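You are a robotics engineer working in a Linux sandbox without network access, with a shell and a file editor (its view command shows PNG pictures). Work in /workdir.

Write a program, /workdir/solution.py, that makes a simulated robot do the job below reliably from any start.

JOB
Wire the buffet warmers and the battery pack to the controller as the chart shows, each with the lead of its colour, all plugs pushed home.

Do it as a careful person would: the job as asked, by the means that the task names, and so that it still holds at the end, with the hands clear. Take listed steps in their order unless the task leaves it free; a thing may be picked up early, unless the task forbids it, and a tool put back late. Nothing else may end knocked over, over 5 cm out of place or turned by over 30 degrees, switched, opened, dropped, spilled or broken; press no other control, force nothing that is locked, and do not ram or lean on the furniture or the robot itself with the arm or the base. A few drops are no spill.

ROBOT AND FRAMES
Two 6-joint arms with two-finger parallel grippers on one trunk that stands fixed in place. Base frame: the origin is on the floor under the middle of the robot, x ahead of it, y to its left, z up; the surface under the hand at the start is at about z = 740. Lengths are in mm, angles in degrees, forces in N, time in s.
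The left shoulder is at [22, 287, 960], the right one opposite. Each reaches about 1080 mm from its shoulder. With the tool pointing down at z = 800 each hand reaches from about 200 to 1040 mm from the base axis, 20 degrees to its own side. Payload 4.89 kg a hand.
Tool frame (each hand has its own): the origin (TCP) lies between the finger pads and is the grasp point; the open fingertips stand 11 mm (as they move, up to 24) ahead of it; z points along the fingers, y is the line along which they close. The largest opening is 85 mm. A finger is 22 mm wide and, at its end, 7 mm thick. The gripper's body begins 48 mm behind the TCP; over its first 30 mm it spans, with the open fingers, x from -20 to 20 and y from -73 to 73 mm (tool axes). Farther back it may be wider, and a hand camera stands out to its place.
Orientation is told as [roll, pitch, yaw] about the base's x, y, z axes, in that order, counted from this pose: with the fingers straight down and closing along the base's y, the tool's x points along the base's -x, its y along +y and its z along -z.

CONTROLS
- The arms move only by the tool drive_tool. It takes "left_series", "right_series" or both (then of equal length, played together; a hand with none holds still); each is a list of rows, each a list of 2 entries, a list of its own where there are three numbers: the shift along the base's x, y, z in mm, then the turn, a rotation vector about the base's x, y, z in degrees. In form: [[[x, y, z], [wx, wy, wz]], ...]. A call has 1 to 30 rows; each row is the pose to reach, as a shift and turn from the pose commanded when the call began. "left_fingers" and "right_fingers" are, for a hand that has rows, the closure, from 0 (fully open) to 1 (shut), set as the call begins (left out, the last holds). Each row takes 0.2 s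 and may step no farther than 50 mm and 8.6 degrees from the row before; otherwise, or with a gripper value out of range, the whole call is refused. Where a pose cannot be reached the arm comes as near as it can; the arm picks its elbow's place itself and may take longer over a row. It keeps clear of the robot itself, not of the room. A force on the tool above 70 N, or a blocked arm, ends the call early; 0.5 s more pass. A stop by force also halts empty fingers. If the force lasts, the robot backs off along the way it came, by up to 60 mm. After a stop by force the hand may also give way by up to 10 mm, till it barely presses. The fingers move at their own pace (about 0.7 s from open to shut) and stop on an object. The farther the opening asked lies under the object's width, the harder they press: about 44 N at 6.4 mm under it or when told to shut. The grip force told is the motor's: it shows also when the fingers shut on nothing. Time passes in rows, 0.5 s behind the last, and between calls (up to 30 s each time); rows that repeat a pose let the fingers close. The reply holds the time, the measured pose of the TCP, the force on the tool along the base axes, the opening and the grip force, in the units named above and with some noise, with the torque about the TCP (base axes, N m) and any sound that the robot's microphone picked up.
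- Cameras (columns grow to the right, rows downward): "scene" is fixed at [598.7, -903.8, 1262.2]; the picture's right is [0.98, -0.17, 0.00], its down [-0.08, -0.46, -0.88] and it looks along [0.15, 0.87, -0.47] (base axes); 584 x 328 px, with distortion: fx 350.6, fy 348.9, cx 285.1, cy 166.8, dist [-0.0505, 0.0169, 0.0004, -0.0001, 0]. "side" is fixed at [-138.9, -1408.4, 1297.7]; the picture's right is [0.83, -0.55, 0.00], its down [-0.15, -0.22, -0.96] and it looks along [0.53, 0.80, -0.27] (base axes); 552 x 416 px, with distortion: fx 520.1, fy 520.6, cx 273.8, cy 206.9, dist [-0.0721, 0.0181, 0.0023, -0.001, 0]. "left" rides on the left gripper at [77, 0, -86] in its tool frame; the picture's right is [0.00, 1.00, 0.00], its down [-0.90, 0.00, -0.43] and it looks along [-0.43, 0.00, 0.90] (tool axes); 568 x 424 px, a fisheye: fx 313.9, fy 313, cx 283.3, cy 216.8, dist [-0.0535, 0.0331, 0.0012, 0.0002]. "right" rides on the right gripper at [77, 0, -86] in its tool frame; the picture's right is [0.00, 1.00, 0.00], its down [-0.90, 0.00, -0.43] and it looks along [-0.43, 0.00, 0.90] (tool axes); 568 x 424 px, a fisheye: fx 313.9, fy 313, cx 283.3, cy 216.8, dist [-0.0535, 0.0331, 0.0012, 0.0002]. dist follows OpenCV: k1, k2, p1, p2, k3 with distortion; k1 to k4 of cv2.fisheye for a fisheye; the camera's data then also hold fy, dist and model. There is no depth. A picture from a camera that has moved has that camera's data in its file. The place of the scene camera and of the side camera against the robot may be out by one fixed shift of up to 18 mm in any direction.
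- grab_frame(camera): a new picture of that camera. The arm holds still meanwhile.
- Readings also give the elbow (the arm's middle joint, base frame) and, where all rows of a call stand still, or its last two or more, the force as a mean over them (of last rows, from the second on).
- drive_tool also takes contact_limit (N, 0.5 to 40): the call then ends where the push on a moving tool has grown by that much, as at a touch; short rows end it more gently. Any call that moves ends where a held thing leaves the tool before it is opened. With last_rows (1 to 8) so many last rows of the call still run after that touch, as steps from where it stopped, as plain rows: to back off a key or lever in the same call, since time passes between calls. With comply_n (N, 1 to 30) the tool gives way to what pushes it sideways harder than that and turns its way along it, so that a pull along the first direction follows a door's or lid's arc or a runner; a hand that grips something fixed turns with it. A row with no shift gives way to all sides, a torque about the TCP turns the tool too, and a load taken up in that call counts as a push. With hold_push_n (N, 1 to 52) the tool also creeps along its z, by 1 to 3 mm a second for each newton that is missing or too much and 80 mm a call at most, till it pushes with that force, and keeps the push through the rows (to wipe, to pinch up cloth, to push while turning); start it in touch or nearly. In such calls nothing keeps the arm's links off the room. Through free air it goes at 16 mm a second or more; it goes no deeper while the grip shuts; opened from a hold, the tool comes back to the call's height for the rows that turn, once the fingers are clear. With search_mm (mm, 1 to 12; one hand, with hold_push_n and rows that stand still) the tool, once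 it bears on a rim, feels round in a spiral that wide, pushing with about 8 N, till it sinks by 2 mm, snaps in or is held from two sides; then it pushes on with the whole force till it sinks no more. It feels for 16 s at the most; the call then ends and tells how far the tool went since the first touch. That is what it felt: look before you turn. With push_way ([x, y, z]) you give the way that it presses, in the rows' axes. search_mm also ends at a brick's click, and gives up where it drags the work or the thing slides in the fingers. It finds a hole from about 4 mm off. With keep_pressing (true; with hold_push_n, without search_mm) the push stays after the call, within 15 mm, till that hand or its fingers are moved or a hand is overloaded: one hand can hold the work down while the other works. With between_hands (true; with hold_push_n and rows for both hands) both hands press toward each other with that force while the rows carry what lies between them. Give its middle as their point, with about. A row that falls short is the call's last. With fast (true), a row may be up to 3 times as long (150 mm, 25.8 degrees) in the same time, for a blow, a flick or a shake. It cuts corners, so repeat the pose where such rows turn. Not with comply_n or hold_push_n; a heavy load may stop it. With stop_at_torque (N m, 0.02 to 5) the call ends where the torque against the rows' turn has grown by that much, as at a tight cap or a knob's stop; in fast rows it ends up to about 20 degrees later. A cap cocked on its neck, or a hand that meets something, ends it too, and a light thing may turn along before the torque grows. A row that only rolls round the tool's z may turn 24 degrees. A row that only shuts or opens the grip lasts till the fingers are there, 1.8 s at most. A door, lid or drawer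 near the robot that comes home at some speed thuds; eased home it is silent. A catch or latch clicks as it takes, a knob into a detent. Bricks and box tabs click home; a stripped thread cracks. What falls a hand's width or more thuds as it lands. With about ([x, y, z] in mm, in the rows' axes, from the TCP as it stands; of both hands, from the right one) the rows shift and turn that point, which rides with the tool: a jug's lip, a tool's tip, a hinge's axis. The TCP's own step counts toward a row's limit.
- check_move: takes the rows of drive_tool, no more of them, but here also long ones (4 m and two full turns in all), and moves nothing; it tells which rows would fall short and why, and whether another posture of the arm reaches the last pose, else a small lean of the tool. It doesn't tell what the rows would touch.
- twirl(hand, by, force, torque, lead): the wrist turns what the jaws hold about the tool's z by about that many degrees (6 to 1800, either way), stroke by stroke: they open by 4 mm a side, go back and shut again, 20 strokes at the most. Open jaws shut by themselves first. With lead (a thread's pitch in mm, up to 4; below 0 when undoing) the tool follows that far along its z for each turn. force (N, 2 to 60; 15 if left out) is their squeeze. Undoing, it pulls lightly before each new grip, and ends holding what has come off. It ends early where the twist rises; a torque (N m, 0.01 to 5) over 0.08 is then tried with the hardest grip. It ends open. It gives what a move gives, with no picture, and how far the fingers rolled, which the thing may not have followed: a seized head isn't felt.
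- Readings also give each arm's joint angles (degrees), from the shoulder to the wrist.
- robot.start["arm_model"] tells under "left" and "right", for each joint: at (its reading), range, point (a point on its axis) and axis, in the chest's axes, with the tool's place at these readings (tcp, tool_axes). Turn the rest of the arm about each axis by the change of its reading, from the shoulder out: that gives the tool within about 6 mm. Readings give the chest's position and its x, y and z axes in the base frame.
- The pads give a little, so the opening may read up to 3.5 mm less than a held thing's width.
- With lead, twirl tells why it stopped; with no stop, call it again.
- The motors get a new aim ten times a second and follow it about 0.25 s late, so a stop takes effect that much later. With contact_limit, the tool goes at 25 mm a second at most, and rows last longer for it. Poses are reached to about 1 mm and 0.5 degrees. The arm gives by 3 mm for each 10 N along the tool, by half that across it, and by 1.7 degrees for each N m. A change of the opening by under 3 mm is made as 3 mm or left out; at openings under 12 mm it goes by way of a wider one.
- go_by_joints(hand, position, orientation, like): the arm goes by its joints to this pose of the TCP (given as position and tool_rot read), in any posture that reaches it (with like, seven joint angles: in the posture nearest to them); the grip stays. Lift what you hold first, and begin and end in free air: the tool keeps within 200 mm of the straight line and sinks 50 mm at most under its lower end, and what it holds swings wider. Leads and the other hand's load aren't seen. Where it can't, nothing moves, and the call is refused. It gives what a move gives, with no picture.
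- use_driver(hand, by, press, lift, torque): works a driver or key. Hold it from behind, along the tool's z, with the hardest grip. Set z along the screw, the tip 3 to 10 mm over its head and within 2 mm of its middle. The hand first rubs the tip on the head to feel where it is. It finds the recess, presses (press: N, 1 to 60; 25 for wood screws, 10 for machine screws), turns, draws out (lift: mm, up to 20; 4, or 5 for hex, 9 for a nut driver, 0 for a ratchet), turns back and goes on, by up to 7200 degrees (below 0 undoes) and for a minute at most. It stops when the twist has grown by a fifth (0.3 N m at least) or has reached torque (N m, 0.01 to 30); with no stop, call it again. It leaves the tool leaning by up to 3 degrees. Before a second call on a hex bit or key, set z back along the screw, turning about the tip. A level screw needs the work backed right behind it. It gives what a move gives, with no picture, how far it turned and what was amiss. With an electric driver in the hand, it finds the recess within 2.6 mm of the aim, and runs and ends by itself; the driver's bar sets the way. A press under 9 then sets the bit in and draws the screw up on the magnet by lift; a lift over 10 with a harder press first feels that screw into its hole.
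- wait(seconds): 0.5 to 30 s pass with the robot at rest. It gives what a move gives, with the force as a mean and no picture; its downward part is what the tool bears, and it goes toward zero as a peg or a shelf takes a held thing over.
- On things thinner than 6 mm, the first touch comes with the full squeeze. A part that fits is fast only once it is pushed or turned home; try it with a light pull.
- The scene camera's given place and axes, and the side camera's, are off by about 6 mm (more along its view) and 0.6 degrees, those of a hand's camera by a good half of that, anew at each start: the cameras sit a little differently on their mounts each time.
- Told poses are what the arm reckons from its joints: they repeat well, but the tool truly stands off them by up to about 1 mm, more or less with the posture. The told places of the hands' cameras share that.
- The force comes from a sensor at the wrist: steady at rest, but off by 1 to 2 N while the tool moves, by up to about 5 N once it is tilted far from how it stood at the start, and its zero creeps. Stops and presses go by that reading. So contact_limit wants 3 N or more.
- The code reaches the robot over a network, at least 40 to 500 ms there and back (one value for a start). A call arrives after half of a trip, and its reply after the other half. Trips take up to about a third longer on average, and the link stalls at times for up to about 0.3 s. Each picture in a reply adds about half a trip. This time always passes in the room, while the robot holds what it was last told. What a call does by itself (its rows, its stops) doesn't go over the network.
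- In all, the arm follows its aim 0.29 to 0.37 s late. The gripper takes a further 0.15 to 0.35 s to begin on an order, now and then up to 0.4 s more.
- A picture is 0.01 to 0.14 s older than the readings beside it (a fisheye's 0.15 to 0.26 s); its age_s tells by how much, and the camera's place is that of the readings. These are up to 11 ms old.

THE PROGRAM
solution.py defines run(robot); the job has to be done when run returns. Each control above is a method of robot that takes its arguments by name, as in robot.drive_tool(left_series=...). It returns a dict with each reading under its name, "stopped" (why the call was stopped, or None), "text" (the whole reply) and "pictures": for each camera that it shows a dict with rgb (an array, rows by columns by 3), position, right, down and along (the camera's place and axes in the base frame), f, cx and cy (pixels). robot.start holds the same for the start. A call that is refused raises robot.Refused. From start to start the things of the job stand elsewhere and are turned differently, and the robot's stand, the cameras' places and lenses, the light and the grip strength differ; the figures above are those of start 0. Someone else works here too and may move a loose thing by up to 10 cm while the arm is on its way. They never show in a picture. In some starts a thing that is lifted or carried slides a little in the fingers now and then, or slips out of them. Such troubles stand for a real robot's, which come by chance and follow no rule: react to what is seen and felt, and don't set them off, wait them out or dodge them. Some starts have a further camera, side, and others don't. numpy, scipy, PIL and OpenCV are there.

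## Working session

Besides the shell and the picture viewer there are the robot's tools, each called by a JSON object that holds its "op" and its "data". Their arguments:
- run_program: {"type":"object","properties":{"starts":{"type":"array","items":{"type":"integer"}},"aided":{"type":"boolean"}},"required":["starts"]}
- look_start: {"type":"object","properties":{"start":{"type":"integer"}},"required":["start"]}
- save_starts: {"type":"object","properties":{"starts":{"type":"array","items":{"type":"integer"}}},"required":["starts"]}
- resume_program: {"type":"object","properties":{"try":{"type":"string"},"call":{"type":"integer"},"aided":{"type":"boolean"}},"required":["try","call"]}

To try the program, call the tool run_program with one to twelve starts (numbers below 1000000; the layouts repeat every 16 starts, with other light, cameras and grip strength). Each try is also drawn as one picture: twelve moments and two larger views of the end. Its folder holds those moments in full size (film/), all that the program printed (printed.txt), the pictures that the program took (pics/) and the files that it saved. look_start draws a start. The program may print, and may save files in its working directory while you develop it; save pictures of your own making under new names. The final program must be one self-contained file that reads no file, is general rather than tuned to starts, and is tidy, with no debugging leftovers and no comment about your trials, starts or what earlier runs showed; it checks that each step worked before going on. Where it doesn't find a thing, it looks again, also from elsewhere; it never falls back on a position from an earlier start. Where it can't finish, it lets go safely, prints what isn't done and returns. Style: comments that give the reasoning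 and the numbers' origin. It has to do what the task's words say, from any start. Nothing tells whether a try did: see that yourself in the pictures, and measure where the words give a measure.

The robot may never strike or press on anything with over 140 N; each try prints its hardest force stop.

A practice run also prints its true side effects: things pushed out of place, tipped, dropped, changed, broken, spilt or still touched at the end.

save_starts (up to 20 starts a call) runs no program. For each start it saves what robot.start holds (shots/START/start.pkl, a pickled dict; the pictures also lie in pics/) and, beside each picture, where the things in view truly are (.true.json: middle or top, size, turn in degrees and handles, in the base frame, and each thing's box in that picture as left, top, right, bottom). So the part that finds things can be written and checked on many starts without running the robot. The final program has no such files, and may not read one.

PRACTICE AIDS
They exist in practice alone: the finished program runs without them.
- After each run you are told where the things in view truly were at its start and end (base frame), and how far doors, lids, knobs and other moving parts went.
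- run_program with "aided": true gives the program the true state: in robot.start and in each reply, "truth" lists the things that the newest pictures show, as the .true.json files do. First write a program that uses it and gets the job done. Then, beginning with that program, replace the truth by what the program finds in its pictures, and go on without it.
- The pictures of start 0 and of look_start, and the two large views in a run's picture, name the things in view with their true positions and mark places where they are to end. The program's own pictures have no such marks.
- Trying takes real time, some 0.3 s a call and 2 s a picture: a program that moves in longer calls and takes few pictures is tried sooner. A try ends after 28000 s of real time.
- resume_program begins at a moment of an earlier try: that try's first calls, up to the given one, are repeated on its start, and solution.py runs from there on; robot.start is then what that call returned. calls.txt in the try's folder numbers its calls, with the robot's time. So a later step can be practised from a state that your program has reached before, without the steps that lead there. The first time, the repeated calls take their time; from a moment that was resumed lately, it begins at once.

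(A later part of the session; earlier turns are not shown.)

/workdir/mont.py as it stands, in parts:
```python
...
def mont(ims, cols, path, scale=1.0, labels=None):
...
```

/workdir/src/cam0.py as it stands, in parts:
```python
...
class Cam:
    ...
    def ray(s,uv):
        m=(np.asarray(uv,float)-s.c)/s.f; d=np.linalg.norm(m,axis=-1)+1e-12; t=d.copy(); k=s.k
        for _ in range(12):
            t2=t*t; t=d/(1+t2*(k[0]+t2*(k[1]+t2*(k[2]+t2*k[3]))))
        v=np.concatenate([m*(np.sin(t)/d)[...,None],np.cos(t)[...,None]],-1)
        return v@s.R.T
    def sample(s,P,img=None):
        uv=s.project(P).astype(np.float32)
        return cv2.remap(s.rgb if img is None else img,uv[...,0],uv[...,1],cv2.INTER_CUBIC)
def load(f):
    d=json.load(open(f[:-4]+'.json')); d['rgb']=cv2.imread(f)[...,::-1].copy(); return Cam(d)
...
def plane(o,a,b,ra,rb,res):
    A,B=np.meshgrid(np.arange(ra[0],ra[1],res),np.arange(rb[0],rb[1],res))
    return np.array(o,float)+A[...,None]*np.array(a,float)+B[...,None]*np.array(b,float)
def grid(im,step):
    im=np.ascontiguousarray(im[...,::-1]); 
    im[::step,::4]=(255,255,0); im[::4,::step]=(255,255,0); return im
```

{"op": "run_program", "data": {"starts": [0,5,13,2], "aided": true}}

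```text
start 0: the program ran to its end; ended at 75 s after 48 calls; force stops 0; side effects: none; picture: runs/004_start0/film.png
truly, at the start (base frame, mm): red lead middle [657.0, -436.0, 743.0]; red plug middle [672.0, -291.0, 747.0], turned 22.0 degrees; red plug middle [712.0, -301.0, 747.0], turned 62.0 degrees; blue lead middle [687.0, 319.0, 743.0]; blue plug middle [707.0, 175.0, 747.0], turned 93.0 degrees; blue plug middle [747.0, 187.0, 747.0], turned 97.0 degrees; yellow lead middle [814.0, 118.0, 743.0]; yellow plug middle [805.0, -49.0, 747.0], turned 82.0 degrees; yellow plug middle [847.0, -46.0, 747.0], turned 122.0 degrees; green lead middle [735.0, -79.0, 743.0]; green plug middle [700.0, 31.0, 747.0], turned 132.0 degrees; green plug middle [741.0, 41.0, 747.0], turned 104.0 degrees; white lead middle [770.0, -287.0, 743.0]; white plug middle [772.0, -118.0, 747.0], turned -128.0 degrees; white plug middle [809.0, -138.0, 747.0], turned 40.0 degrees; battery pack middle [897.0, -487.0, 791.0], turned -79.0 degrees
truly, at the end (base frame, mm): red lead middle [657.0, -436.0, 743.0]; red plug middle [672.0, -291.0, 747.0], turned 22.0 degrees; red plug middle [712.0, -301.0, 747.0], turned 62.0 degrees; blue lead middle [687.0, 319.0, 743.0]; blue plug middle [707.0, 175.0, 747.0], turned 93.0 degrees; blue plug middle [747.0, 187.0, 747.0], turned 97.0 degrees; yellow lead middle [814.0, 118.0, 743.0]; yellow plug middle [805.0, -49.0, 747.0], turned 82.0 degrees; yellow plug middle [847.0, -46.0, 747.0], turned 122.0 degrees; green lead middle [735.0, -79.0, 743.0]; green plug middle [700.0, 31.0, 747.0], turned 132.0 degrees; green plug middle [741.0, 41.0, 747.0], turned 104.0 degrees; white lead middle [770.0, -287.0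, 743.0]; white plug middle [772.0, -118.0, 747.0], turned -128.0 degrees; white plug middle [809.0, -138.0, 747.0], turned 40.0 degrees
 101.5, 99.3, 89.6, -16.2] None [] t 37.5 []
mv left [ 550.  420. 1080.] -> [549.7, 419.8, 1080.5] [-0.1, -0.1, -0.1] F [0.1, 0.0, -0.4] T [-0.01, -0.02, 0.0] w 84.8 0.0 q [-15.9, -2.2, 0.0, 101.3, 99.2, 89.8, -16.0] None [] t 38.4 []
mv right [ 760.  -60. 1060.] -> [759.8, -59.9, 1059.9] [0.1, -54.9, 0.1] F [1.0, -0.3, -1.2] T [-0.01, -0.14, 0.03] w 85.2 0.1 q [23.0, 29.7, 0.0, 92.7, 175.0, 108.4, 13.7] None [] t 41.8 []
mv right [ 720. -200. 1000.] -> [720.1, -200.2, 1000.2] [0.0, -35.0, 0.0] F [1.2, 0.4, -0.8] T [-0.09, 0.04, -0.03] w 85.2 0.1 q [9.2, 19.5, 0.0, 104.4, 158.6, 95.2, 7.6] None [] t 44.0 []
mv right [ 720. -330.  900.] -> [719.9, -330.2, 900.1] [0.0, -35.0, 0.0] F [1.2, 0.4, -0.5] T [-0.09, 0.06, -0.03] w 85.2 0.0 q [-4.9, 25.2, 0.0, 115.5, 175.6, 87.2, -4.0] None [] t 46.3 []
mv right [720. -30. 900.] -> [720.1, -29.9, 900.0] [0.0, -35.0, 0.0] F [0.7, -0.5, -0.9] T [0.02, -0.04, 0.06] w 85.2 0.0 q [24.9, 36.9, 0.0, 93.8, 163.1, 104.0, 20.9] None [] t 49.2 []
mv right [720. -30. 900.] -> [720.1, -30.0, 900.1] [0.1, -35.0, -0.1] F [1.1, -0.6, -0.8] T [0.03, 0.01, 0.06] w 14.0 0.2 q [24.9, 36.9, 0.0, 93.8, 163.1, 104.0, 20.9] None [] t 52.3 []
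mv right [ 780. -120.  930.] -> [780.0, -120.2, 929.6] [0.2, -9.9, 69.8] F [-0.2, 0.3, -0.2] T [-0.05, -0.01, 0.0] w 85.2 0.1 q [10.0, 39.6, 0.0, 69.5, 113.9, 81.3, -59.4] None [] t 55.7 []
mv right [ 780. -120.  930.] -> [780.0, -120.1, 929.6] [0.2, -9.9, 69.7] F [0.0, 0.4, -0.3] T [-0.06, 0.03, 0.01] w 13.2 0.0 q [10.0, 39.6, 0.0, 69.5, 113.9, 81.3, -59.4] None [] t 59.2 []
mv right [ 780. -120.  930.] -> [780.2, -120.3, 930.4] [0.0, 0.1, 0.0] F [0.1, 0.6, 0.0] T [-0.09, 0.01, 0.0] w 85.2 0.0 q [12.7, 42.9, 0.0, 61.7, 104.5, 90.0, 12.7] None [] t 62.5 []
mv right [ 780. -120.  930.] -> [780.3, -119.9, 930.0] [0.0, -10.1, -70.0] F [0.1, -0.1, -0.1] T [0.01, -0.02, 0.01] w 85.2 0.0 q [15.9, 43.6, 0.0, 61.3, 105.6, 100.0, 85.8] None [] t 65.8 []
mv right [ 780. -120.  930.] -> [780.4, -119.8, 930.3] [26.4, -17.8, -8.9] F [0.4, 0.2, -0.4] T [-0.02, 0.05, 0.01] w 85.2 0.1 q [6.2, 34.1, 0.0, 89.4, 147.6, 69.0, 15.4] None [] t 69.5 []
mv right [ 780. -120.  930.] -> [780.2, -120.0, 930.0] [-26.3, -18.0, 8.7] F [-0.1, 0.0, -0.4] T [-0.03, -0.12, 0.03] w 85.2 0.0 q [21.6, 41.7, 0.0, 72.4, 125.5, 119.6, 14.1] None [] t 72.4 []
mv right [ 550. -420. 1080.] -> [549.9, -419.7, 1080.1] [0.0, 0.1, 0.2] F [0.1, 0.0, -0.1] T [0.0, 0.02, 0.0] w 85.2 0.1 q [-15.8, -2.1, 0.0, 101.2, 99.1, 90.0, -16.0] None [] t 75.4 []

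start 5: the program ran to its end; ended at 80 s after 48 calls; force stops 0; side effects: none; picture: runs/004_start5/film.png
truly, at the start (base frame, mm): red lead middle [737.0, -380.0, 743.0]; red plug middle [657.0, -260.0, 747.0], turned 95.0 degrees; red plug middle [695.0, -242.0, 747.0], turned 136.0 degrees; blue lead middle [621.0, 316.0, 743.0]; blue plug middle [645.0, 172.0, 747.0], turned -135.0 degrees; blue plug middle [684.0, 185.0, 747.0], turned -72.0 degrees; yellow lead middle [717.0, 116.0, 743.0]; yellow plug middle [744.0, -49.0, 747.0], turned -59.0 degrees; yellow plug middle [785.0, -37.0, 747.0], turned -74.0 degrees; green lead middle [656.0, -189.0, 743.0]; green plug middle [651.0, -91.0, 747.0], turned 127.0 degrees; green plug middle [691.0, -104.0, 747.0], turned -39.0 degrees; white lead middle [828.0, -245.0, 787.0]; white plug middle [775.0, -118.0, 747.0], turned 6.0 degrees; white plug middle [815.0, -106.0, 747.0], turned 138.0 degrees; coffee warmer middle [867.0, 325.0, 781.0], turned -92.0 degrees
truly, at the end (base frame, mm): red lead middle [737.0, -380.0, 743.0]; red plug middle [657.0, -260.0, 747.0], turned 95.0 degrees; red plug middle [695.0, -242.0, 747.0], turned 136.0 degrees; blue lead middle [621.0, 316.0, 743.0]; blue plug middle [645.0, 172.0, 747.0], turned -135.0 degrees; blue plug middle [684.0, 185.0, 747.0], turned -72.0 degrees; yellow lead middle [717.0, 116.0, 743.0]; yellow plug middle [744.0, -49.0, 747.0], turned -59.0 degrees; yellow plug middle [785.0, -37.0, 747.0], turned -74.0 degrees; green lead middle [656.0, -189.0, 743.0]; green plug middle [651.0, -91.0, 747.0], turned 127.0 degrees; green plug middle [691.0, -104.0, 747.0], turned -39.0 degrees; white lead middle [828.0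, -245.0, 787.0]; white plug middle [775.0, -118.0, 747.0], turned 6.0 degrees; white plug middle [815.0, -106.0, 747.0], turned 138.0 degrees; battery pack middle [873.0, -521.0, 791.0], turned -102.0 degrees
, 101.3, 99.2, 89.9, -15.7] None [] t 40.0 []
mv left [ 550.  420. 1080.] -> [550.3, 419.9, 1080.0] [0.0, 0.1, 0.2] F [0.3, -0.4, 0.0] T [0.06, 0.02, 0.0] w 85.1 0.2 q [-15.8, -2.0, 0.0, 101.2, 99.1, 90.1, -15.6] None [] t 41.0 []
mv right [ 760.  -60. 1060.] -> [760.0, -59.5, 1060.3] [-0.3, -55.1, 0.3] F [0.3, 0.1, 0.8] T [-0.1, 0.13, 0.05] w 85.1 0.0 q [23.2, 29.8, 0.0, 92.5, 175.1, 108.9, 13.6] None [] t 44.5 []
mv right [ 720. -200. 1000.] -> [719.8, -199.7, 1000.0] [-0.1, -35.1, 0.3] F [0.1, 0.3, 0.5] T [-0.09, 0.07, 0.01] w 85.1 0.0 q [9.2, 19.5, 0.0, 104.5, 158.8, 95.2, 7.3] None [] t 47.0 []
mv right [ 720. -330.  900.] -> [719.8, -330.0, 900.1] [-0.1, -35.1, 0.3] F [0.0, 0.6, 0.4] T [-0.12, 0.06, -0.02] w 85.1 0.0 q [-4.9, 25.2, 0.0, 115.5, 175.7, 87.1, -4.3] None [] t 49.4 []
mv right [720. -30. 900.] -> [719.6, -29.6, 899.8] [-0.1, -35.1, 0.3] F [0.4, -0.3, 0.2] T [-0.01, 0.08, 0.07] w 85.1 0.0 q [25.0, 36.9, 0.0, 93.8, 163.3, 104.0, 20.6] None [] t 52.5 []
mv right [720. -30. 900.] -> [719.6, -29.7, 899.9] [-0.1, -35.1, 0.3] F [0.5, -0.4, 0.1] T [0.0, 0.07, 0.07] w 13.2 0.1 q [25.0, 36.9, 0.0, 93.9, 163.3, 104.0, 20.6] None [] t 55.8 []
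mv right [ 780. -120.  930.] -> [780.0, -120.0, 930.3] [-0.1, -10.2, 70.0] F [-0.3, 0.4, -0.2] T [-0.04, -0.05, 0.0] w 85.1 0.0 q [10.0, 39.4, 0.0, 69.9, 114.5, 81.2, -59.6] None [] t 59.5 []
mv right [ 780. -120.  930.] -> [780.0, -120.0, 930.4] [-0.1, -10.2, 70.0] F [-0.3, 0.4, -0.3] T [-0.03, -0.05, 0.0] w 13.5 0.0 q [10.0, 39.4, 0.0, 69.9, 114.5, 81.2, -59.6] None [] t 63.0 []
mv right [ 780. -120.  930.] -> [779.9, -119.9, 930.2] [-0.2, -0.1, 0.0] F [-0.3, 0.0, -0.3] T [0.01, -0.04, 0.0] w 85.1 0.0 q [12.8, 42.8, 0.0, 61.9, 104.8, 90.2, 12.8] None [] t 66.5 []
mv right [ 780. -120.  930.] -> [779.8, -119.6, 930.2] [0.1, -10.1, -69.9] F [0.0, -0.1, 0.2] T [-0.01, 0.02, 0.02] w 85.1 0.0 q [15.9, 43.5, 0.0, 61.6, 105.9, 100.1, 85.7] None [] t 70.0 []
mv right [ 780. -120.  930.] -> [780.1, -119.9, 930.1] [26.5, -18.1, -8.7] F [0.1, 0.5, -0.5] T [-0.04, -0.01, 0.0] w 85.1 0.1 q [6.2, 34.0, 0.0, 89.6, 147.9, 68.9, 15.1] None [] t 73.7 []
mv right [ 780. -120.  930.] -> [780.1, -119.8, 930.0] [-26.4, -18.0, 9.0] F [0.2, -0.4, 0.3] T [0.0, 0.05, 0.05] w 85.1 0.0 q [21.6, 41.7, 0.0, 72.6, 125.7, 119.6, 13.9] None [] t 76.8 []
mv right [ 550. -420. 1080.] -> [549.6, -419.3, 1080.3] [0.1, -0.1, 0.1] F [-0.4, 0.4, -0.2] T [-0.06, -0.01, 0.01] w 85.1 0.1 q [-15.9, -2.2, 0.0, 101.4, 99.2, 89.9, -16.0] None [] t 80.0 []

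start 13: the program ran to its end; ended at 103 s after 48 calls; force stops 0; side effects: none; picture: runs/004_start13/film.png
truly, at the start (base frame, mm): red lead middle [575.0, -396.0, 734.0]; red plug middle [645.0, -270.0, 748.0], turned -127.0 degrees; red plug middle [678.0, -296.0, 747.0], turned -52.0 degrees; blue lead middle [682.0, 360.0, 744.0]; blue plug middle [666.0, 216.0, 747.0], turned -105.0 degrees; blue plug middle [696.0, 217.0, 751.0], turned 24.0 degrees; yellow lead middle [713.0, 217.0, 743.0]; yellow plug middle [765.0, 59.0, 747.0], turned 84.0 degrees; yellow plug middle [803.0, 76.0, 747.0], turned 126.0 degrees; green lead middle [591.0, -102.0, 742.0]; green plug middle [619.0, 12.0, 747.0], turned -112.0 degrees; green plug middle [657.0, -5.0, 747.0], turned -22.0 degrees; white lead middle [666.0, -211.0, 743.0]; white plug middle [720.0, -52.0, 747.0], turned 84.0 degrees; white plug middle [758.0, -71.0, 747.0], turned 72.0 degrees; coffee warmer middle [877.0, 329.0, 781.0], turned -94.0 degrees
truly, at the end (base frame, mm): red lead middle [575.0, -396.0, 734.0]; red plug middle [645.0, -270.0, 748.0], turned -127.0 degrees; red plug middle [678.0, -296.0, 747.0], turned -52.0 degrees; blue lead middle [682.0, 360.0, 744.0]; blue plug middle [666.0, 216.0, 747.0], turned -105.0 degrees; blue plug middle [696.0, 217.0, 751.0], turned 24.0 degrees; yellow lead middle [713.0, 217.0, 743.0]; yellow plug middle [765.0, 59.0, 747.0], turned 84.0 degrees; yellow plug middle [803.0, 76.0, 747.0], turned 126.0 degrees; green lead middle [591.0, -102.0, 742.0]; green plug middle [619.0, 12.0, 747.0], turned -112.0 degrees; green plug middle [657.0, -5.0, 747.0], turned -22.0 degrees; white lead middle [666.0, -211.0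, 743.0]; white plug middle [720.0, -52.0, 747.0], turned 84.0 degrees; white plug middle [758.0, -71.0, 747.0], turned 72.0 degrees; battery pack middle [846.0, -496.0, 791.0], turned -85.0 degrees
6.1, -2.3, 0.0, 101.5, 99.3, 89.5, -15.9] None [] t 50.7 []
mv left [ 550.  420. 1080.] -> [549.9, 420.2, 1079.8] [-0.3, -0.1, 0.2] F [0.4, -0.6, -0.1] T [0.08, 0.05, 0.02] w 85.1 0.1 q [-16.0, -2.2, 0.0, 101.4, 99.2, 89.7, -15.9] None [] t 52.1 []
mv right [ 760.  -60. 1060.] -> [759.8, -59.6, 1059.7] [-0.1, -54.9, 0.2] F [2.4, -0.6, 0.2] T [0.03, 0.18, 0.08] w 85.1 0.2 q [23.1, 29.7, 0.0, 92.6, 174.9, 108.7, 13.7] None [] t 55.9 []
mv right [ 720. -200. 1000.] -> [720.1, -200.0, 999.9] [0.1, -35.2, 0.2] F [1.4, -0.2, 0.6] T [0.02, 0.19, 0.01] w 85.1 0.1 q [9.1, 19.6, 0.0, 104.6, 159.0, 95.1, 7.3] None [] t 59.4 []
mv right [ 720. -330.  900.] -> [719.7, -329.6, 899.8] [0.0, -35.2, 0.2] F [1.2, -0.4, 0.8] T [0.02, 0.17, 0.04] w 85.1 0.0 q [-4.9, 25.3, 0.0, 115.6, 176.0, 87.0, -4.2] None [] t 62.7 []
mv right [720. -30. 900.] -> [720.0, -30.1, 900.6] [0.0, -35.0, 0.2] F [1.5, -0.7, -0.1] T [0.06, 0.13, 0.07] w 85.1 0.0 q [24.9, 36.8, 0.0, 93.7, 163.0, 103.9, 20.7] None [] t 66.9 []
mv right [720. -30. 900.] -> [720.0, -30.1, 900.7] [0.0, -35.0, 0.2] F [1.4, -0.7, 0.3] T [0.06, 0.14, 0.07] w 14.1 0.1 q [24.9, 36.8, 0.0, 93.8, 163.0, 103.9, 20.7] None [] t 71.5 []
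mv right [ 780. -120.  930.] -> [780.4, -119.8, 930.3] [0.2, -10.2, 70.0] F [0.5, -0.1, 0.6] T [-0.01, 0.1, -0.02] w 84.7 0.0 q [9.9, 39.5, 0.0, 69.6, 114.1, 81.1, -59.7] None [] t 76.3 []
mv right [ 780. -120.  930.] -> [780.4, -119.8, 930.4] [0.1, -10.2, 70.0] F [0.5, 0.3, 0.2] T [-0.06, 0.09, -0.03] w 14.1 0.1 q [9.9, 39.5, 0.0, 69.6, 114.1, 81.1, -59.7] None [] t 80.8 []
mv right [ 780. -120.  930.] -> [780.4, -119.6, 930.0] [0.1, 0.0, 0.1] F [0.1, -0.2, 0.7] T [0.0, 0.02, 0.0] w 85.1 0.1 q [12.7, 42.9, 0.0, 61.8, 104.7, 89.9, 12.6] None [] t 85.2 []
mv right [ 780. -120.  930.] -> [780.5, -119.9, 930.1] [-0.1, -9.8, -70.1] F [-0.1, 0.0, 0.2] T [-0.01, -0.01, 0.03] w 85.1 0.1 q [15.8, 43.6, 0.0, 61.2, 105.4, 99.8, 85.8] None [] t 89.7 []
mv right [ 780. -120.  930.] -> [780.0, -119.4, 930.4] [26.3, -18.1, -9.0] F [1.2, 0.0, 1.1] T [-0.08, 0.19, 0.0] w 85.1 0.1 q [6.3, 34.0, 0.0, 89.6, 148.0, 69.2, 15.5] None [] t 94.3 []
mv right [ 780. -120.  930.] -> [780.1, -119.9, 930.6] [-26.3, -17.9, 8.9] F [0.5, -0.5, -0.1] T [0.05, 0.04, 0.05] w 85.1 0.1 q [21.5, 41.6, 0.0, 72.5, 125.5, 119.5, 13.9] None [] t 98.4 []
mv right [ 550. -420. 1080.] -> [549.6, -419.1, 1080.1] [0.2, -0.2, 0.1] F [0.3, -0.2, 0.7] T [0.01, 0.06, 0.0] w 85.1 0.1 q [-15.9, -2.3, 0.0, 101.5, 99.4, 89.8, -16.0] None [] t 102.5 []

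start 2: the program ran to its end; ended at 73 s after 48 calls; force stops 0; side effects: none; picture: runs/004_start2/film.png
truly, at the start (base frame, mm): red lead middle [748.0, -345.0, 743.0]; red plug middle [702.0, -215.0, 747.0], turned 155.0 degrees; red plug middle [740.0, -198.0, 747.0], turned 112.0 degrees; blue lead middle [623.0, 350.0, 735.0]; blue plug middle [669.0, 214.0, 747.0], turned -119.0 degrees; blue plug middle [707.0, 233.0, 747.0], turned -145.0 degrees; yellow lead middle [769.0, 190.0, 742.0]; yellow plug middle [770.0, 20.0, 747.0], turned 160.0 degrees; yellow plug middle [807.0, 39.0, 747.0], turned 123.0 degrees; green lead middle [731.0, 20.0, 747.0]; green plug middle [773.0, 127.0, 747.0], turned -124.0 degrees; green plug middle [811.0, 108.0, 747.0], turned -119.0 degrees; white lead middle [818.0, -290.0, 743.0]; white plug middle [807.0, -133.0, 747.0], turned 118.0 degrees; white plug middle [848.0, -122.0, 747.0], turned 84.0 degrees; milk warmer middle [960.0, 288.0, 781.0], turned -90.0 degrees
truly, at the end (base frame, mm): red lead middle [748.0, -345.0, 743.0]; red plug middle [702.0, -215.0, 747.0], turned 155.0 degrees; red plug middle [740.0, -198.0, 747.0], turned 112.0 degrees; blue lead middle [623.0, 350.0, 735.0]; blue plug middle [669.0, 214.0, 747.0], turned -119.0 degrees; blue plug middle [707.0, 233.0, 747.0], turned -145.0 degrees; yellow lead middle [769.0, 190.0, 742.0]; yellow plug middle [770.0, 20.0, 747.0], turned 160.0 degrees; yellow plug middle [807.0, 39.0, 747.0], turned 123.0 degrees; green lead middle [731.0, 20.0, 747.0]; green plug middle [773.0, 127.0, 747.0], turned -124.0 degrees; green plug middle [811.0, 108.0, 747.0], turned -119.0 degrees; white lead middle [818.0, -290.0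, 743.0]; white plug middle [807.0, -133.0, 747.0], turned 118.0 degrees; white plug middle [848.0, -122.0, 747.0], turned 84.0 degrees
0.0, 101.4, 99.3, 89.9, -15.9] None [] t 37.0 []
mv left [ 550.  420. 1080.] -> [549.9, 420.4, 1080.5] [0.0, 0.0, 0.0] F [0.1, -0.4, -0.4] T [0.05, 0.01, -0.01] w 85.1 0.0 q [-15.9, -2.1, 0.0, 101.3, 99.2, 90.0, -15.9] None [] t 37.8 []
mv right [ 760.  -60. 1060.] -> [760.0, -59.8, 1059.7] [-0.2, -54.9, 0.1] F [1.6, -0.6, 1.9] T [0.11, 0.35, 0.03] w 85.1 0.1 q [23.2, 29.8, 0.0, 92.5, 174.8, 108.9, 13.8] None [] t 41.1 []
mv right [ 720. -200. 1000.] -> [719.7, -200.0, 999.8] [0.0, -35.1, 0.1] F [1.0, -0.2, 1.5] T [0.04, 0.24, -0.02] w 85.1 0.1 q [9.2, 19.5, 0.0, 104.6, 158.9, 95.2, 7.4] None [] t 43.3 []
mv right [ 720. -330.  900.] -> [720.1, -329.8, 900.3] [0.0, -35.1, 0.2] F [1.1, -0.2, 1.3] T [0.09, 0.24, -0.02] w 85.1 0.2 q [-4.9, 25.3, 0.0, 115.5, 175.8, 87.1, -4.1] None [] t 45.5 []
mv right [720. -30. 900.] -> [719.7, -29.7, 900.4] [0.0, -35.1, 0.1] F [1.6, -0.4, 1.6] T [0.06, 0.31, 0.0] w 85.1 0.1 q [25.0, 36.8, 0.0, 93.8, 163.2, 104.0, 20.7] None [] t 48.3 []
mv right [720. -30. 900.] -> [719.7, -29.7, 900.4] [0.0, -35.1, 0.2] F [1.3, -0.1, 1.4] T [0.03, 0.26, -0.02] w 14.1 0.1 q [25.0, 36.8, 0.0, 93.9, 163.2, 104.0, 20.7] None [] t 51.2 []
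mv right [ 780. -120.  930.] -> [779.8, -120.5, 929.7] [0.2, -9.9, 69.8] F [-0.1, 0.6, 0.5] T [-0.11, -0.03, -0.02] w 85.1 0.0 q [10.0, 39.5, 0.0, 69.6, 113.9, 81.4, -59.5] None [] t 54.6 []
mv right [ 780. -120.  930.] -> [779.8, -120.4, 929.7] [0.2, -9.9, 69.8] F [-0.1, 0.4, 0.4] T [-0.07, -0.03, -0.01] w 14.1 0.0 q [10.0, 39.5, 0.0, 69.6, 113.9, 81.4, -59.5] None [] t 57.8 []
mv right [ 780. -120.  930.] -> [779.8, -119.4, 930.1] [0.2, 0.1, -0.1] F [0.0, 0.2, 0.6] T [-0.04, -0.01, -0.01] w 85.1 0.0 q [12.7, 42.9, 0.0, 61.7, 104.5, 89.8, 12.8] None [] t 61.0 []
mv right [ 780. -120.  930.] -> [780.1, -120.5, 930.1] [-0.3, -10.1, -69.8] F [0.3, 0.1, -0.1] T [0.0, 0.01, 0.01] w 85.1 0.0 q [15.9, 43.6, 0.0, 61.1, 105.3, 100.1, 85.6] None [] t 64.2 []
mv right [ 780. -120.  930.] -> [780.2, -120.3, 930.1] [26.6, -18.1, -8.8] F [0.8, -0.1, 1.8] T [-0.08, 0.2, 0.03] w 85.1 0.1 q [6.1, 34.0, 0.0, 89.7, 148.0, 68.9, 15.2] None [] t 67.5 []
mv right [ 780. -120.  930.] -> [780.1, -120.7, 930.3] [-26.2, -18.1, 8.8] F [0.7, -0.4, 0.2] T [0.09, 0.09, -0.05] w 85.1 0.0 q [21.5, 41.6, 0.0, 72.8, 125.9, 119.5, 13.9] None [] t 70.3 []
mv right [ 550. -420. 1080.] -> [549.0, -420.0, 1079.9] [0.2, -0.2, 0.0] F [-0.4, 0.1, 0.6] T [-0.02, -0.05, 0.02] w 85.1 0.0 q [-16.0, -2.3, 0.0, 101.5, 99.3, 89.7, -16.1] None [] t 73.1 []
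```

```bash
cd /workdir; cat > t2.py <<'E'
import sys; sys.path.insert(0,'src')
from cam0 import *; from mont import *
import pickle, itertools, time
from scipy.spatial.transform import Rotation as Rot
from scipy.optimize import least_squares
def views(run,h):
    return [(Cam(L['pictures'][h]),L['pose'],L['width']) for L in pickle.load(open(run+'/log.pkl','rb')) if h in L['pictures']]
def calib(V,verbose=False):
    mp=np.mean([P[1].T@(c.p-P[0]) for c,P,w in V],0); mR=Rot.from_matrix([P[1].T@c.R for c,P,w in V]).mean().as_matrix()
    if verbose: print('told mount',mp.round(2),np.std([P[1].T@(c.p-P[0]) for c,P,w in V],0).round(2),Rot.from_matrix(mR).as_euler('zyx',degrees=True).round(2))
    sift=cv2.SIFT_create(contrastThreshold=0.02)
    F=[]
    for c,P,w in V:
        g=cv2.cvtColor(c.rgb,cv2.COLOR_RGB2GRAY); m=np.full(g.shape,255,np.uint8); m[275:,:205]=0;m[275:,360:]=0; m[370:]=0
        k,d=sift.detectAndCompute(g,m); F.append((c.ray(np.array([x.pt for x in k]))@c.R,d))
    M=[]
    for i,j in itertools.combinations(range(len(V)),2):
        for a,b in cv2.BFMatcher().knnMatch(F[i][1],F[j][1],k=2):
            if a.distance<0.75*b.distance: M.append((i,j,F[i][0][a.queryIdx],F[j][0][a.trainIdx]))
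    I=np.array([m[0] for m in M]);J=np.array([m[1] for m in M]);A=np.array([m[2] for m in M]);B=np.array([m[3] for m in M])
    Rs=np.array([c.R for c,_,_ in V]); ps=np.array([c.p for c,_,_ in V])
    def res(x):
        R=Rs@Rot.from_rotvec(x[3:],degrees=True).as_matrix(); p=ps+Rs@x[:3]
        a=np.einsum('nij,nj->ni',R[I],A); b=np.einsum('nij,nj->ni',R[J],B); t=p[J]-p[I]
        na=np.cross(t,a); nb=np.cross(t,b)
        return 314*(na*b).sum(1)/np.sqrt((na**2).sum(1)+(nb**2).sum(1))
    x=np.zeros(6)
    for gate in (15,4,1.5):
        ok=abs(res(x))<gate
        r=least_squares(lambda x:res(x)[ok],x,loss='cauchy',f_scale=gate/4); x=r.x
    sd=np.sqrt(np.diag(np.linalg.inv(r.jac.T@r.jac)))*np.std(r.fun)
    print(len(M),ok.sum(),np.std(r.fun).round(2),'mount',(mp+mR@x[:3]).round(2),x[3:].round(2),Rot.from_matrix(mR@Rot.from_rotvec(x[3:],degrees=True).as_matrix()).as_euler('zyx',degrees=True).round(2),sd.round(2))
    return x
def fix(c,x):
    c.p=c.p+c.R@x[:3]; c.R=c.R@Rot.from_rotvec(x[3:],degrees=True).as_matrix(); return c
if __name__=='__main__':
  ims=[];X={}
  for s in (0,5,13,2):
    for h in ('left','right'):
        VV=views(f'runs/004_start{s}',h); V=[v for v in VV if v[2]>50]
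        x=calib(V,True); calib(V[:7]); calib(V[1:4]+V[6:]); X[s,h]=x
        for c,P,w in VV[5:7]:
            fix(c,x)
            ims.append(grid(c.sample(plane(P[0]+P[1][:,0]*11,P[1][:,1],P[1][:,2],(-55,55),(-5,35),0.125)),40))
  mont(ims[:8],2,'v/a.png'); pickle.dump(X,open('X.pkl','wb'))
E
time python3 t2.py
```

```text
told mount [ 77.29  -0.59 -87.65] [0.08 0.16 0.14] [ 9.002e+01 -2.547e+01 -1.000e-02]
2550 1174 0.48 mount [ 78.4    2.11 -77.62] [0.21 0.09 0.14] [ 90.11 -25.27  -0.11] [0.18 0.17 0.11 0.03 0.03 0.01]
1422 560 0.49 mount [ 78.25   2.05 -77.41] [0.26 0.14 0.09] [ 90.05 -25.23  -0.17] [0.29 0.22 0.17 0.05 0.05 0.02]
1017 521 0.52 mount [ 78.93   2.08 -77.63] [0.15 0.09 0.15] [ 9.013e+01 -2.532e+01 -9.000e-02] [0.34 0.38 0.27 0.05 0.06 0.03]
told mount [ 77.05   0.69 -85.21] [0.12 0.11 0.15] [ 9.002e+01 -2.548e+01 -2.000e-02]
3563 1864 0.46 mount [ 76.44  -1.47 -90.66] [ 0.13  0.02 -0.18] [ 8.983e+01 -2.535e+01 -4.000e-02] [0.15 0.15 0.11 0.03 0.03 0.01]
1761 801 0.49 mount [ 76.44  -1.32 -90.52] [ 0.14  0.   -0.18] [ 8.985e+01 -2.534e+01 -2.000e-02] [0.24 0.21 0.16 0.05 0.04 0.02]
1546 887 0.45 mount [ 76.05  -1.41 -90.79] [ 0.2   0.01 -0.16] [ 8.986e+01 -2.527e+01 -1.000e-02] [0.2  0.31 0.21 0.04 0.04 0.02]
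told mount [ 77.83  -0.58 -87.35] [0.13 0.15 0.12] [ 8.999e+01 -2.547e+01 -6.000e-02]
2287 1163 0.51 mount [ 75.46   2.14 -92.69] [-0.41  0.08  0.22] [ 90.17 -25.88  -0.15] [0.23 0.23 0.18 0.04 0.04 0.02]
1092 442 0.52 mount [ 76.05   1.83 -93.08] [-0.55 -0.    0.28] [ 9.027e+01 -2.600e+01 -5.000e-02] [0.25 0.36 0.22 0.08 0.05 0.03]
993 565 0.48 mount [ 74.25   2.93 -92.32] [-0.42  0.03  0.31] [ 9.028e+01 -2.590e+01 -9.000e-02] [0.26 0.48 0.39 0.05 0.05 0.03]
told mount [ 76.96   0.72 -85.15] [0.11 0.13 0.13] [ 9.000e+01 -2.543e+01 -4.000e-02]
3496 1727 0.48 mount [ 74.82  -1.15 -84.03] [0.02 0.37 0.09] [ 89.91 -25.41  -0.45] [0.12 0.16 0.13 0.03 0.02 0.01]
1667 651 0.49 mount [ 74.66  -1.22 -84.24] [0.04 0.41 0.04] [ 89.84 -25.4   -0.5 ] [0.2  0.24 0.18 0.05 0.04 0.02]
1557 802 0.45 mount [ 74.53  -1.11 -83.94] [0.02 0.34 0.06] [ 89.9  -25.4   -0.41] [0.15 0.3  0.23 0.04 0.03 0.02]
told mount [ 77.49  -0.64 -87.72] [0.15 0.1  0.08] [ 8.990e+01 -2.552e+01  4.000e-02]
1892 1071 0.47 mount [ 79.65   0.31 -82.6 ] [-0.08 -0.05 -0.22] [ 89.71 -25.6    0.1 ] [0.16 0.2  0.15 0.03 0.03 0.02]
852 408 0.47 mount [ 79.9    0.49 -82.75] [-0.14 -0.17 -0.16] [ 89.83 -25.67   0.22] [0.27 0.17 0.2  0.07 0.06 0.02]
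820 485 0.42 mount [ 78.42   0.38 -82.41] [-0.07  0.01 -0.11] [ 8.978e+01 -2.557e+01  3.000e-02] [0.18 0.44 0.35 0.05 0.04 0.03]
told mount [ 76.99   0.7  -85.28] [0.2  0.23 0.11] [ 8.991e+01 -2.550e+01  6.000e-02]
2654 1446 0.48 mount [ 82.93   5.03 -91.44] [-0.16 -0.12  0.29] [ 90.26 -25.67   0.2 ] [0.18 0.18 0.14 0.03 0.03 0.01]
1269 559 0.48 mount [ 82.56   4.92 -91.74] [-0.18 -0.17  0.36] [ 90.35 -25.69   0.26] [0.25 0.25 0.18 0.06 0.05 0.02]
1084 629 0.55 mount [ 84.08   4.74 -90.84] [-0.29  0.    0.34] [ 9.025e+01 -2.581e+01  5.000e-02] [0.29 0.48 0.42 0.06 0.06 0.03]
told mount [ 77.44  -0.64 -87.64] [0.13 0.19 0.1 ] [ 9.015e+01 -2.546e+01 -3.000e-02]
2888 1587 0.49 mount [ 77.47   0.71 -92.99] [-0.28 -0.09  0.29] [ 9.048e+01 -2.574e+01  7.000e-02] [0.16 0.17 0.15 0.03 0.03 0.01]
1506 748 0.48 mount [ 77.22   0.86 -92.73] [-0.23 -0.03  0.2 ] [ 9.037e+01 -2.569e+01  3.000e-02] [0.17 0.22 0.21 0.04 0.03 0.02]
1111 662 0.49 mount [ 79.31   0.53 -92.23] [-0.49 -0.15  0.25] [ 90.47 -25.98   0.13] [0.28 0.37 0.28 0.05 0.05 0.03]
told mount [ 77.09   0.7  -85.32] [0.19 0.15 0.14] [ 9.013e+01 -2.547e+01 -2.000e-02]
3083 1497 0.52 mount [ 69.83   5.17 -80.84] [ 0.04 -0.01  0.08] [ 90.22 -25.43  -0.  ] [0.19 0.2  0.16 0.04 0.04 0.02]
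1575 658 0.53 mount [ 69.73   5.06 -80.86] [ 0.05  0.07 -0.  ] [ 9.008e+01 -2.542e+01 -9.000e-02] [0.31 0.29 0.23 0.07 0.06 0.02]
1315 667 0.54 mount [ 67.88   4.38 -81.16] [ 0.25 -0.05 -0.05] [ 9.011e+01 -2.521e+01  5.000e-02] [0.21 0.32 0.29 0.05 0.04 0.03]
real	0m11.459s
user	0m17.268s
sys	0m0.906s
```

View /workdir/v/a.png

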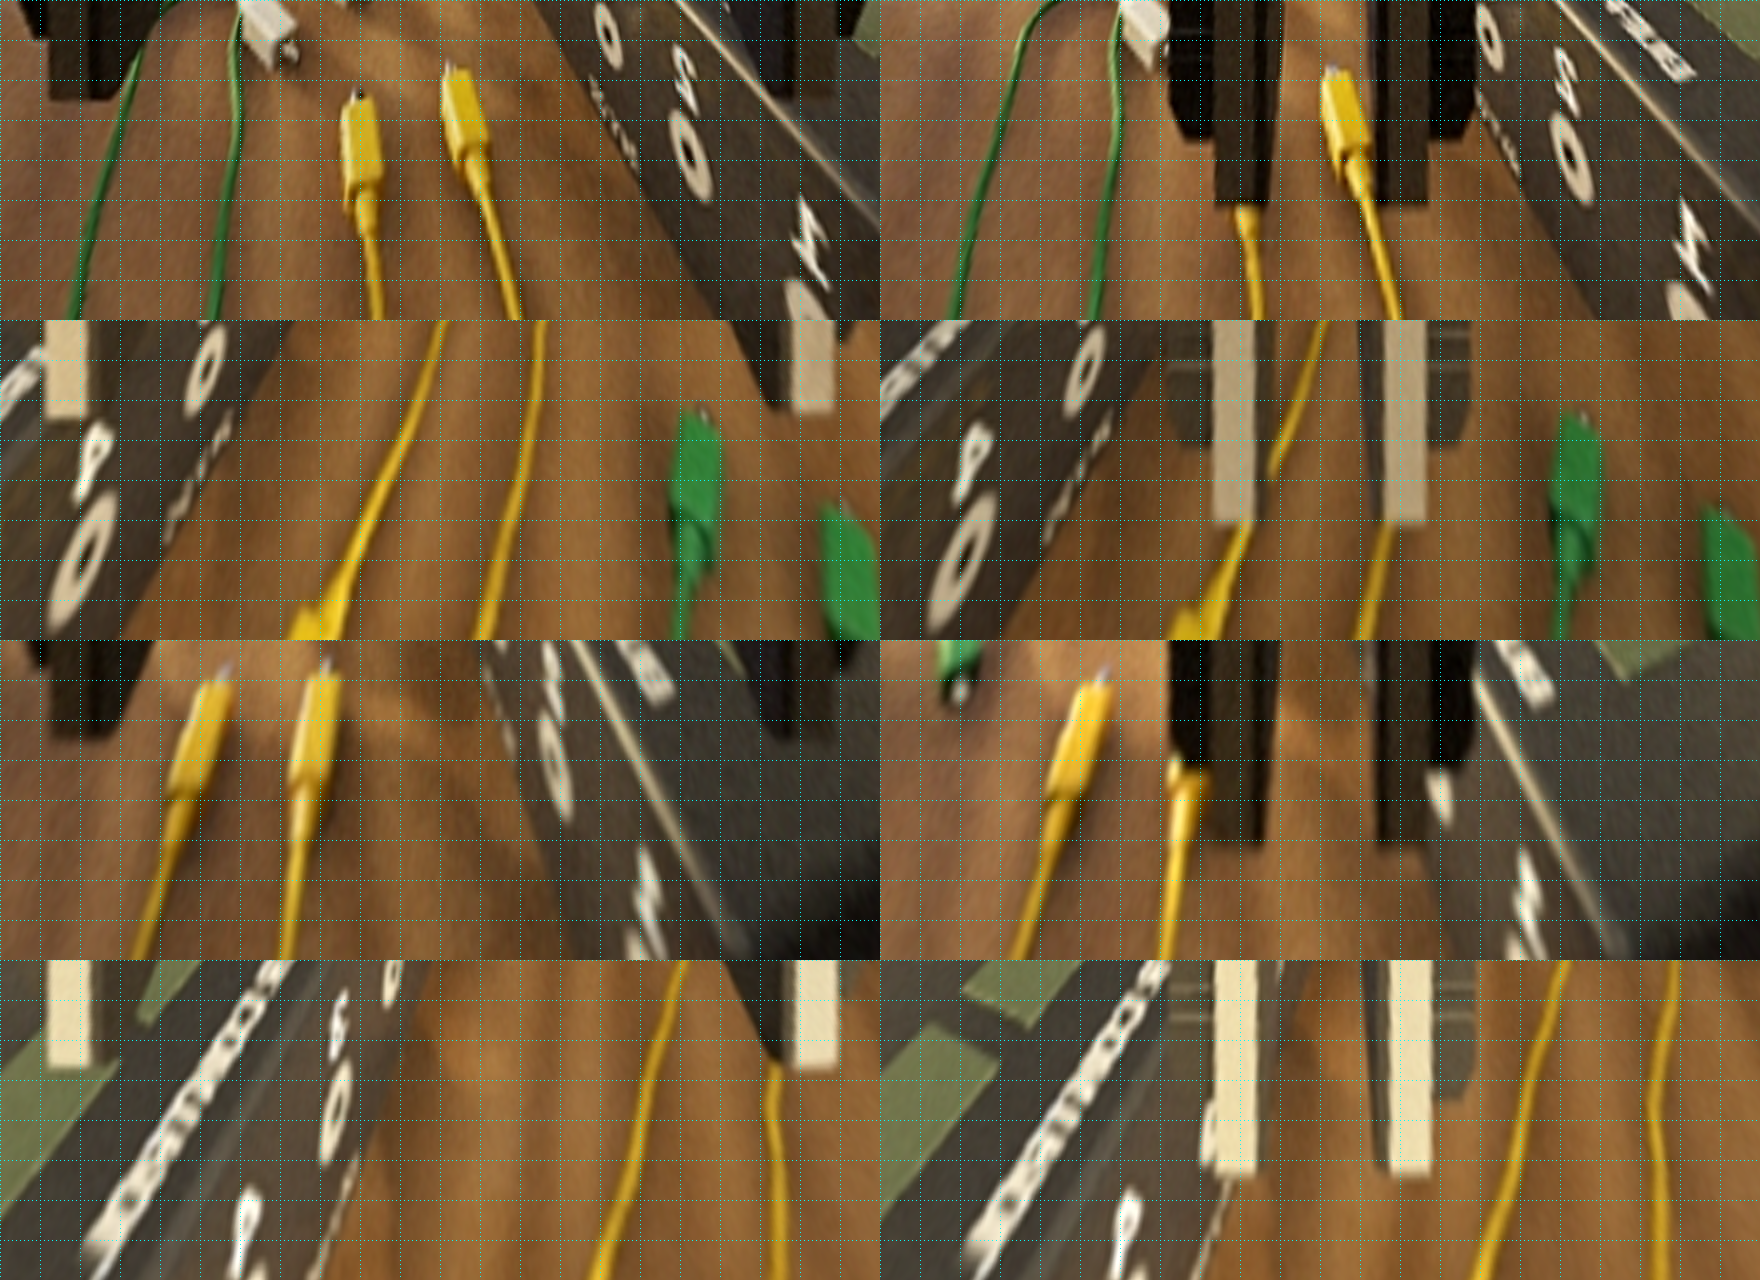

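```bash
cd /workdir; cat > t3.py <<'E'
from t2 import *
X=pickle.load(open('X.pkl','rb'))
D='runs/003_start0/pics/'
c19,c16,c22,c14=[fix(load(D+f'0{k}_left.png'),X[0,'left']) for k in (19,16,22,14)]
f=lambda x,y:(567-x,423-y)
print(tri([c16,c19,c22],[f(310,1012-848),f(907-584,942-848),f(305,374)]))
print(tri([c16,c19,c22],[f(258,1012-848),f(830-584,943-848),f(264,374)]))
print(tri([c16,c14,c22],[f(209,1013-848),f(1633-1168,595-424),f(225,373)]))
print(tri([c16,c14,c22],[f(101,1018-848),f(1524-1168,590-424),f(131,360)]))
c26,c28,c33=[fix(load(D+f'0{k}_right.png'),X[0,'right']) for k in (26,28,33)]
print(tri([c26,c28,c33],[f(970-584,199),f(1333-1168,199),f(901-584,559-424)]))
print(tri([c26,c28,c33],[f(1116-584,214),f(1516-1168,214),f(1128-584,595-424)]))
def face(c,o,yaw,w):
    a=np.radians(yaw); return grid(c.sample(plane([o[0],o[1],740],[np.sin(a),-np.cos(a),0],[0,0,-1],(-w,w),(-110,10),0.25)),40)
S=tri([c16,c19,c22],[f(310,1012-848),f(907-584,942-848),f(305,374)])[0]
a=np.radians(-5);b=np.radians(11)
im=np.vstack([face(c16,S,0,130),np.hstack([face(c33,[919-60*np.cos(a),-354-60*np.sin(a)],-5,70),face(c28,[897-60*np.cos(b),-487-60*np.sin(b)],11,60)])])
cv2.imwrite('v/a.png',im)
for s in (0,5,13,2):
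  T={}
  for L in pickle.load(open(f'runs/004_start{s}/log.pkl','rb'))+(pickle.load(open(f'runs/003_start{s}/log.pkl','rb')) if s==0 else []):
    for t in L['truth']:
        if 'plug' not in t['name'] and 'lead' not in t['name']: T[t['name']]=t
  print(s,[(t['name'],t['centre'],t.get('size'),t.get('yaw')) for t in T.values()])
E
python3 t3.py
```

```text
(array([901.98388742, -20.775545  , 780.07096806]), [array([-0.2, -0.2]), array([-0. ,  0.3]), array([0.1, 0. ])])
(array([902.60717945,  25.19251692, 779.58991059]), [array([-0.6, -0.5]), array([0.3, 0.7]), array([0.4, 0.1])])
(array([899.46950242,  69.19406216, 781.27078855]), [array([-0.8, -0.4]), array([-0. ,  0.4]), array([ 0.7, -0. ])])
(array([900.26918317, 187.55149543, 781.56245554]), [array([-0.6,  0.4]), array([0.2, 0.2]), array([ 0.4, -0.5])])
(array([ 871.32852762, -346.32005458,  774.42249778]), [array([-3.8,  0.7]), array([-1.8, -0.1]), array([ 8.5, -0.8])])
(array([ 838.62571975, -499.72050955,  781.46722935]), [array([-0.4,  1.6]), array([ 0.1, -1.1]), array([ 0.7, -1. ])])
0 [('warmer controller', [960.0, -20.0, 784.0], [240.0, 120.0, 88.0], -90.0), ('milk warmer', [960.0, 188.0, 781.0], [115.0, 120.0, 82.0], -90.0), ('coffee warmer', [915.0, 345.0, 781.0], [115.0, 120.0, 82.0], -75.0), ('syrup warmer', [919.0, -216.0, 781.0], [115.0, 120.0, 82.0], -89.0), ('egg warmer', [919.0, -354.0, 781.0], [115.0, 120.0, 82.0], -95.0), ('battery pack', [897.0, -487.0, 791.0], [72.0, 120.0, 102.0], -79.0)]
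5 [('warmer controller', [910.0, -20.0, 784.0], [240.0, 120.0, 88.0], -90.0), ('milk warmer', [894.0, 181.0, 781.0], [115.0, 120.0, 82.0], -89.0), ('coffee warmer', [867.0, 325.0, 781.0], [115.0, 120.0, 82.0], -92.0), ('syrup warmer', [866.0, -231.0, 781.0], [115.0, 120.0, 82.0], -97.0), ('egg warmer', [883.0, -378.0, 781.0], [115.0, 120.0, 82.0], -95.0)]
13 [('warmer controller', [910.0, -20.0, 784.0], [240.0, 120.0, 88.0], -90.0), ('milk warmer', [910.0, 188.0, 781.0], [115.0, 120.0, 82.0], -90.0), ('coffee warmer', [877.0, 329.0, 781.0], [115.0, 120.0, 82.0], -94.0), ('syrup warmer', [887.0, -224.0, 781.0], [115.0, 120.0, 82.0], -86.0), ('egg warmer', [842.0, -361.0, 781.0], [115.0, 120.0, 82.0], -92.0)]
2 [('warmer controller', [960.0, 80.0, 784.0], [240.0, 120.0, 88.0], -90.0), ('milk warmer', [960.0, 288.0, 781.0], [115.0, 120.0, 82.0], -90.0), ('coffee warmer', [905.0, 432.0, 781.0], [115.0, 120.0, 82.0], -83.0), ('syrup warmer', [960.0, -128.0, 781.0], [115.0, 120.0, 82.0], -90.0), ('egg warmer', [911.0, -277.0, 781.0], [115.0, 120.0, 82.0], -88.0), ('battery pack', [895.0, -413.0, 791.0], [72.0, 120.0, 102.0], -102.0)]
```

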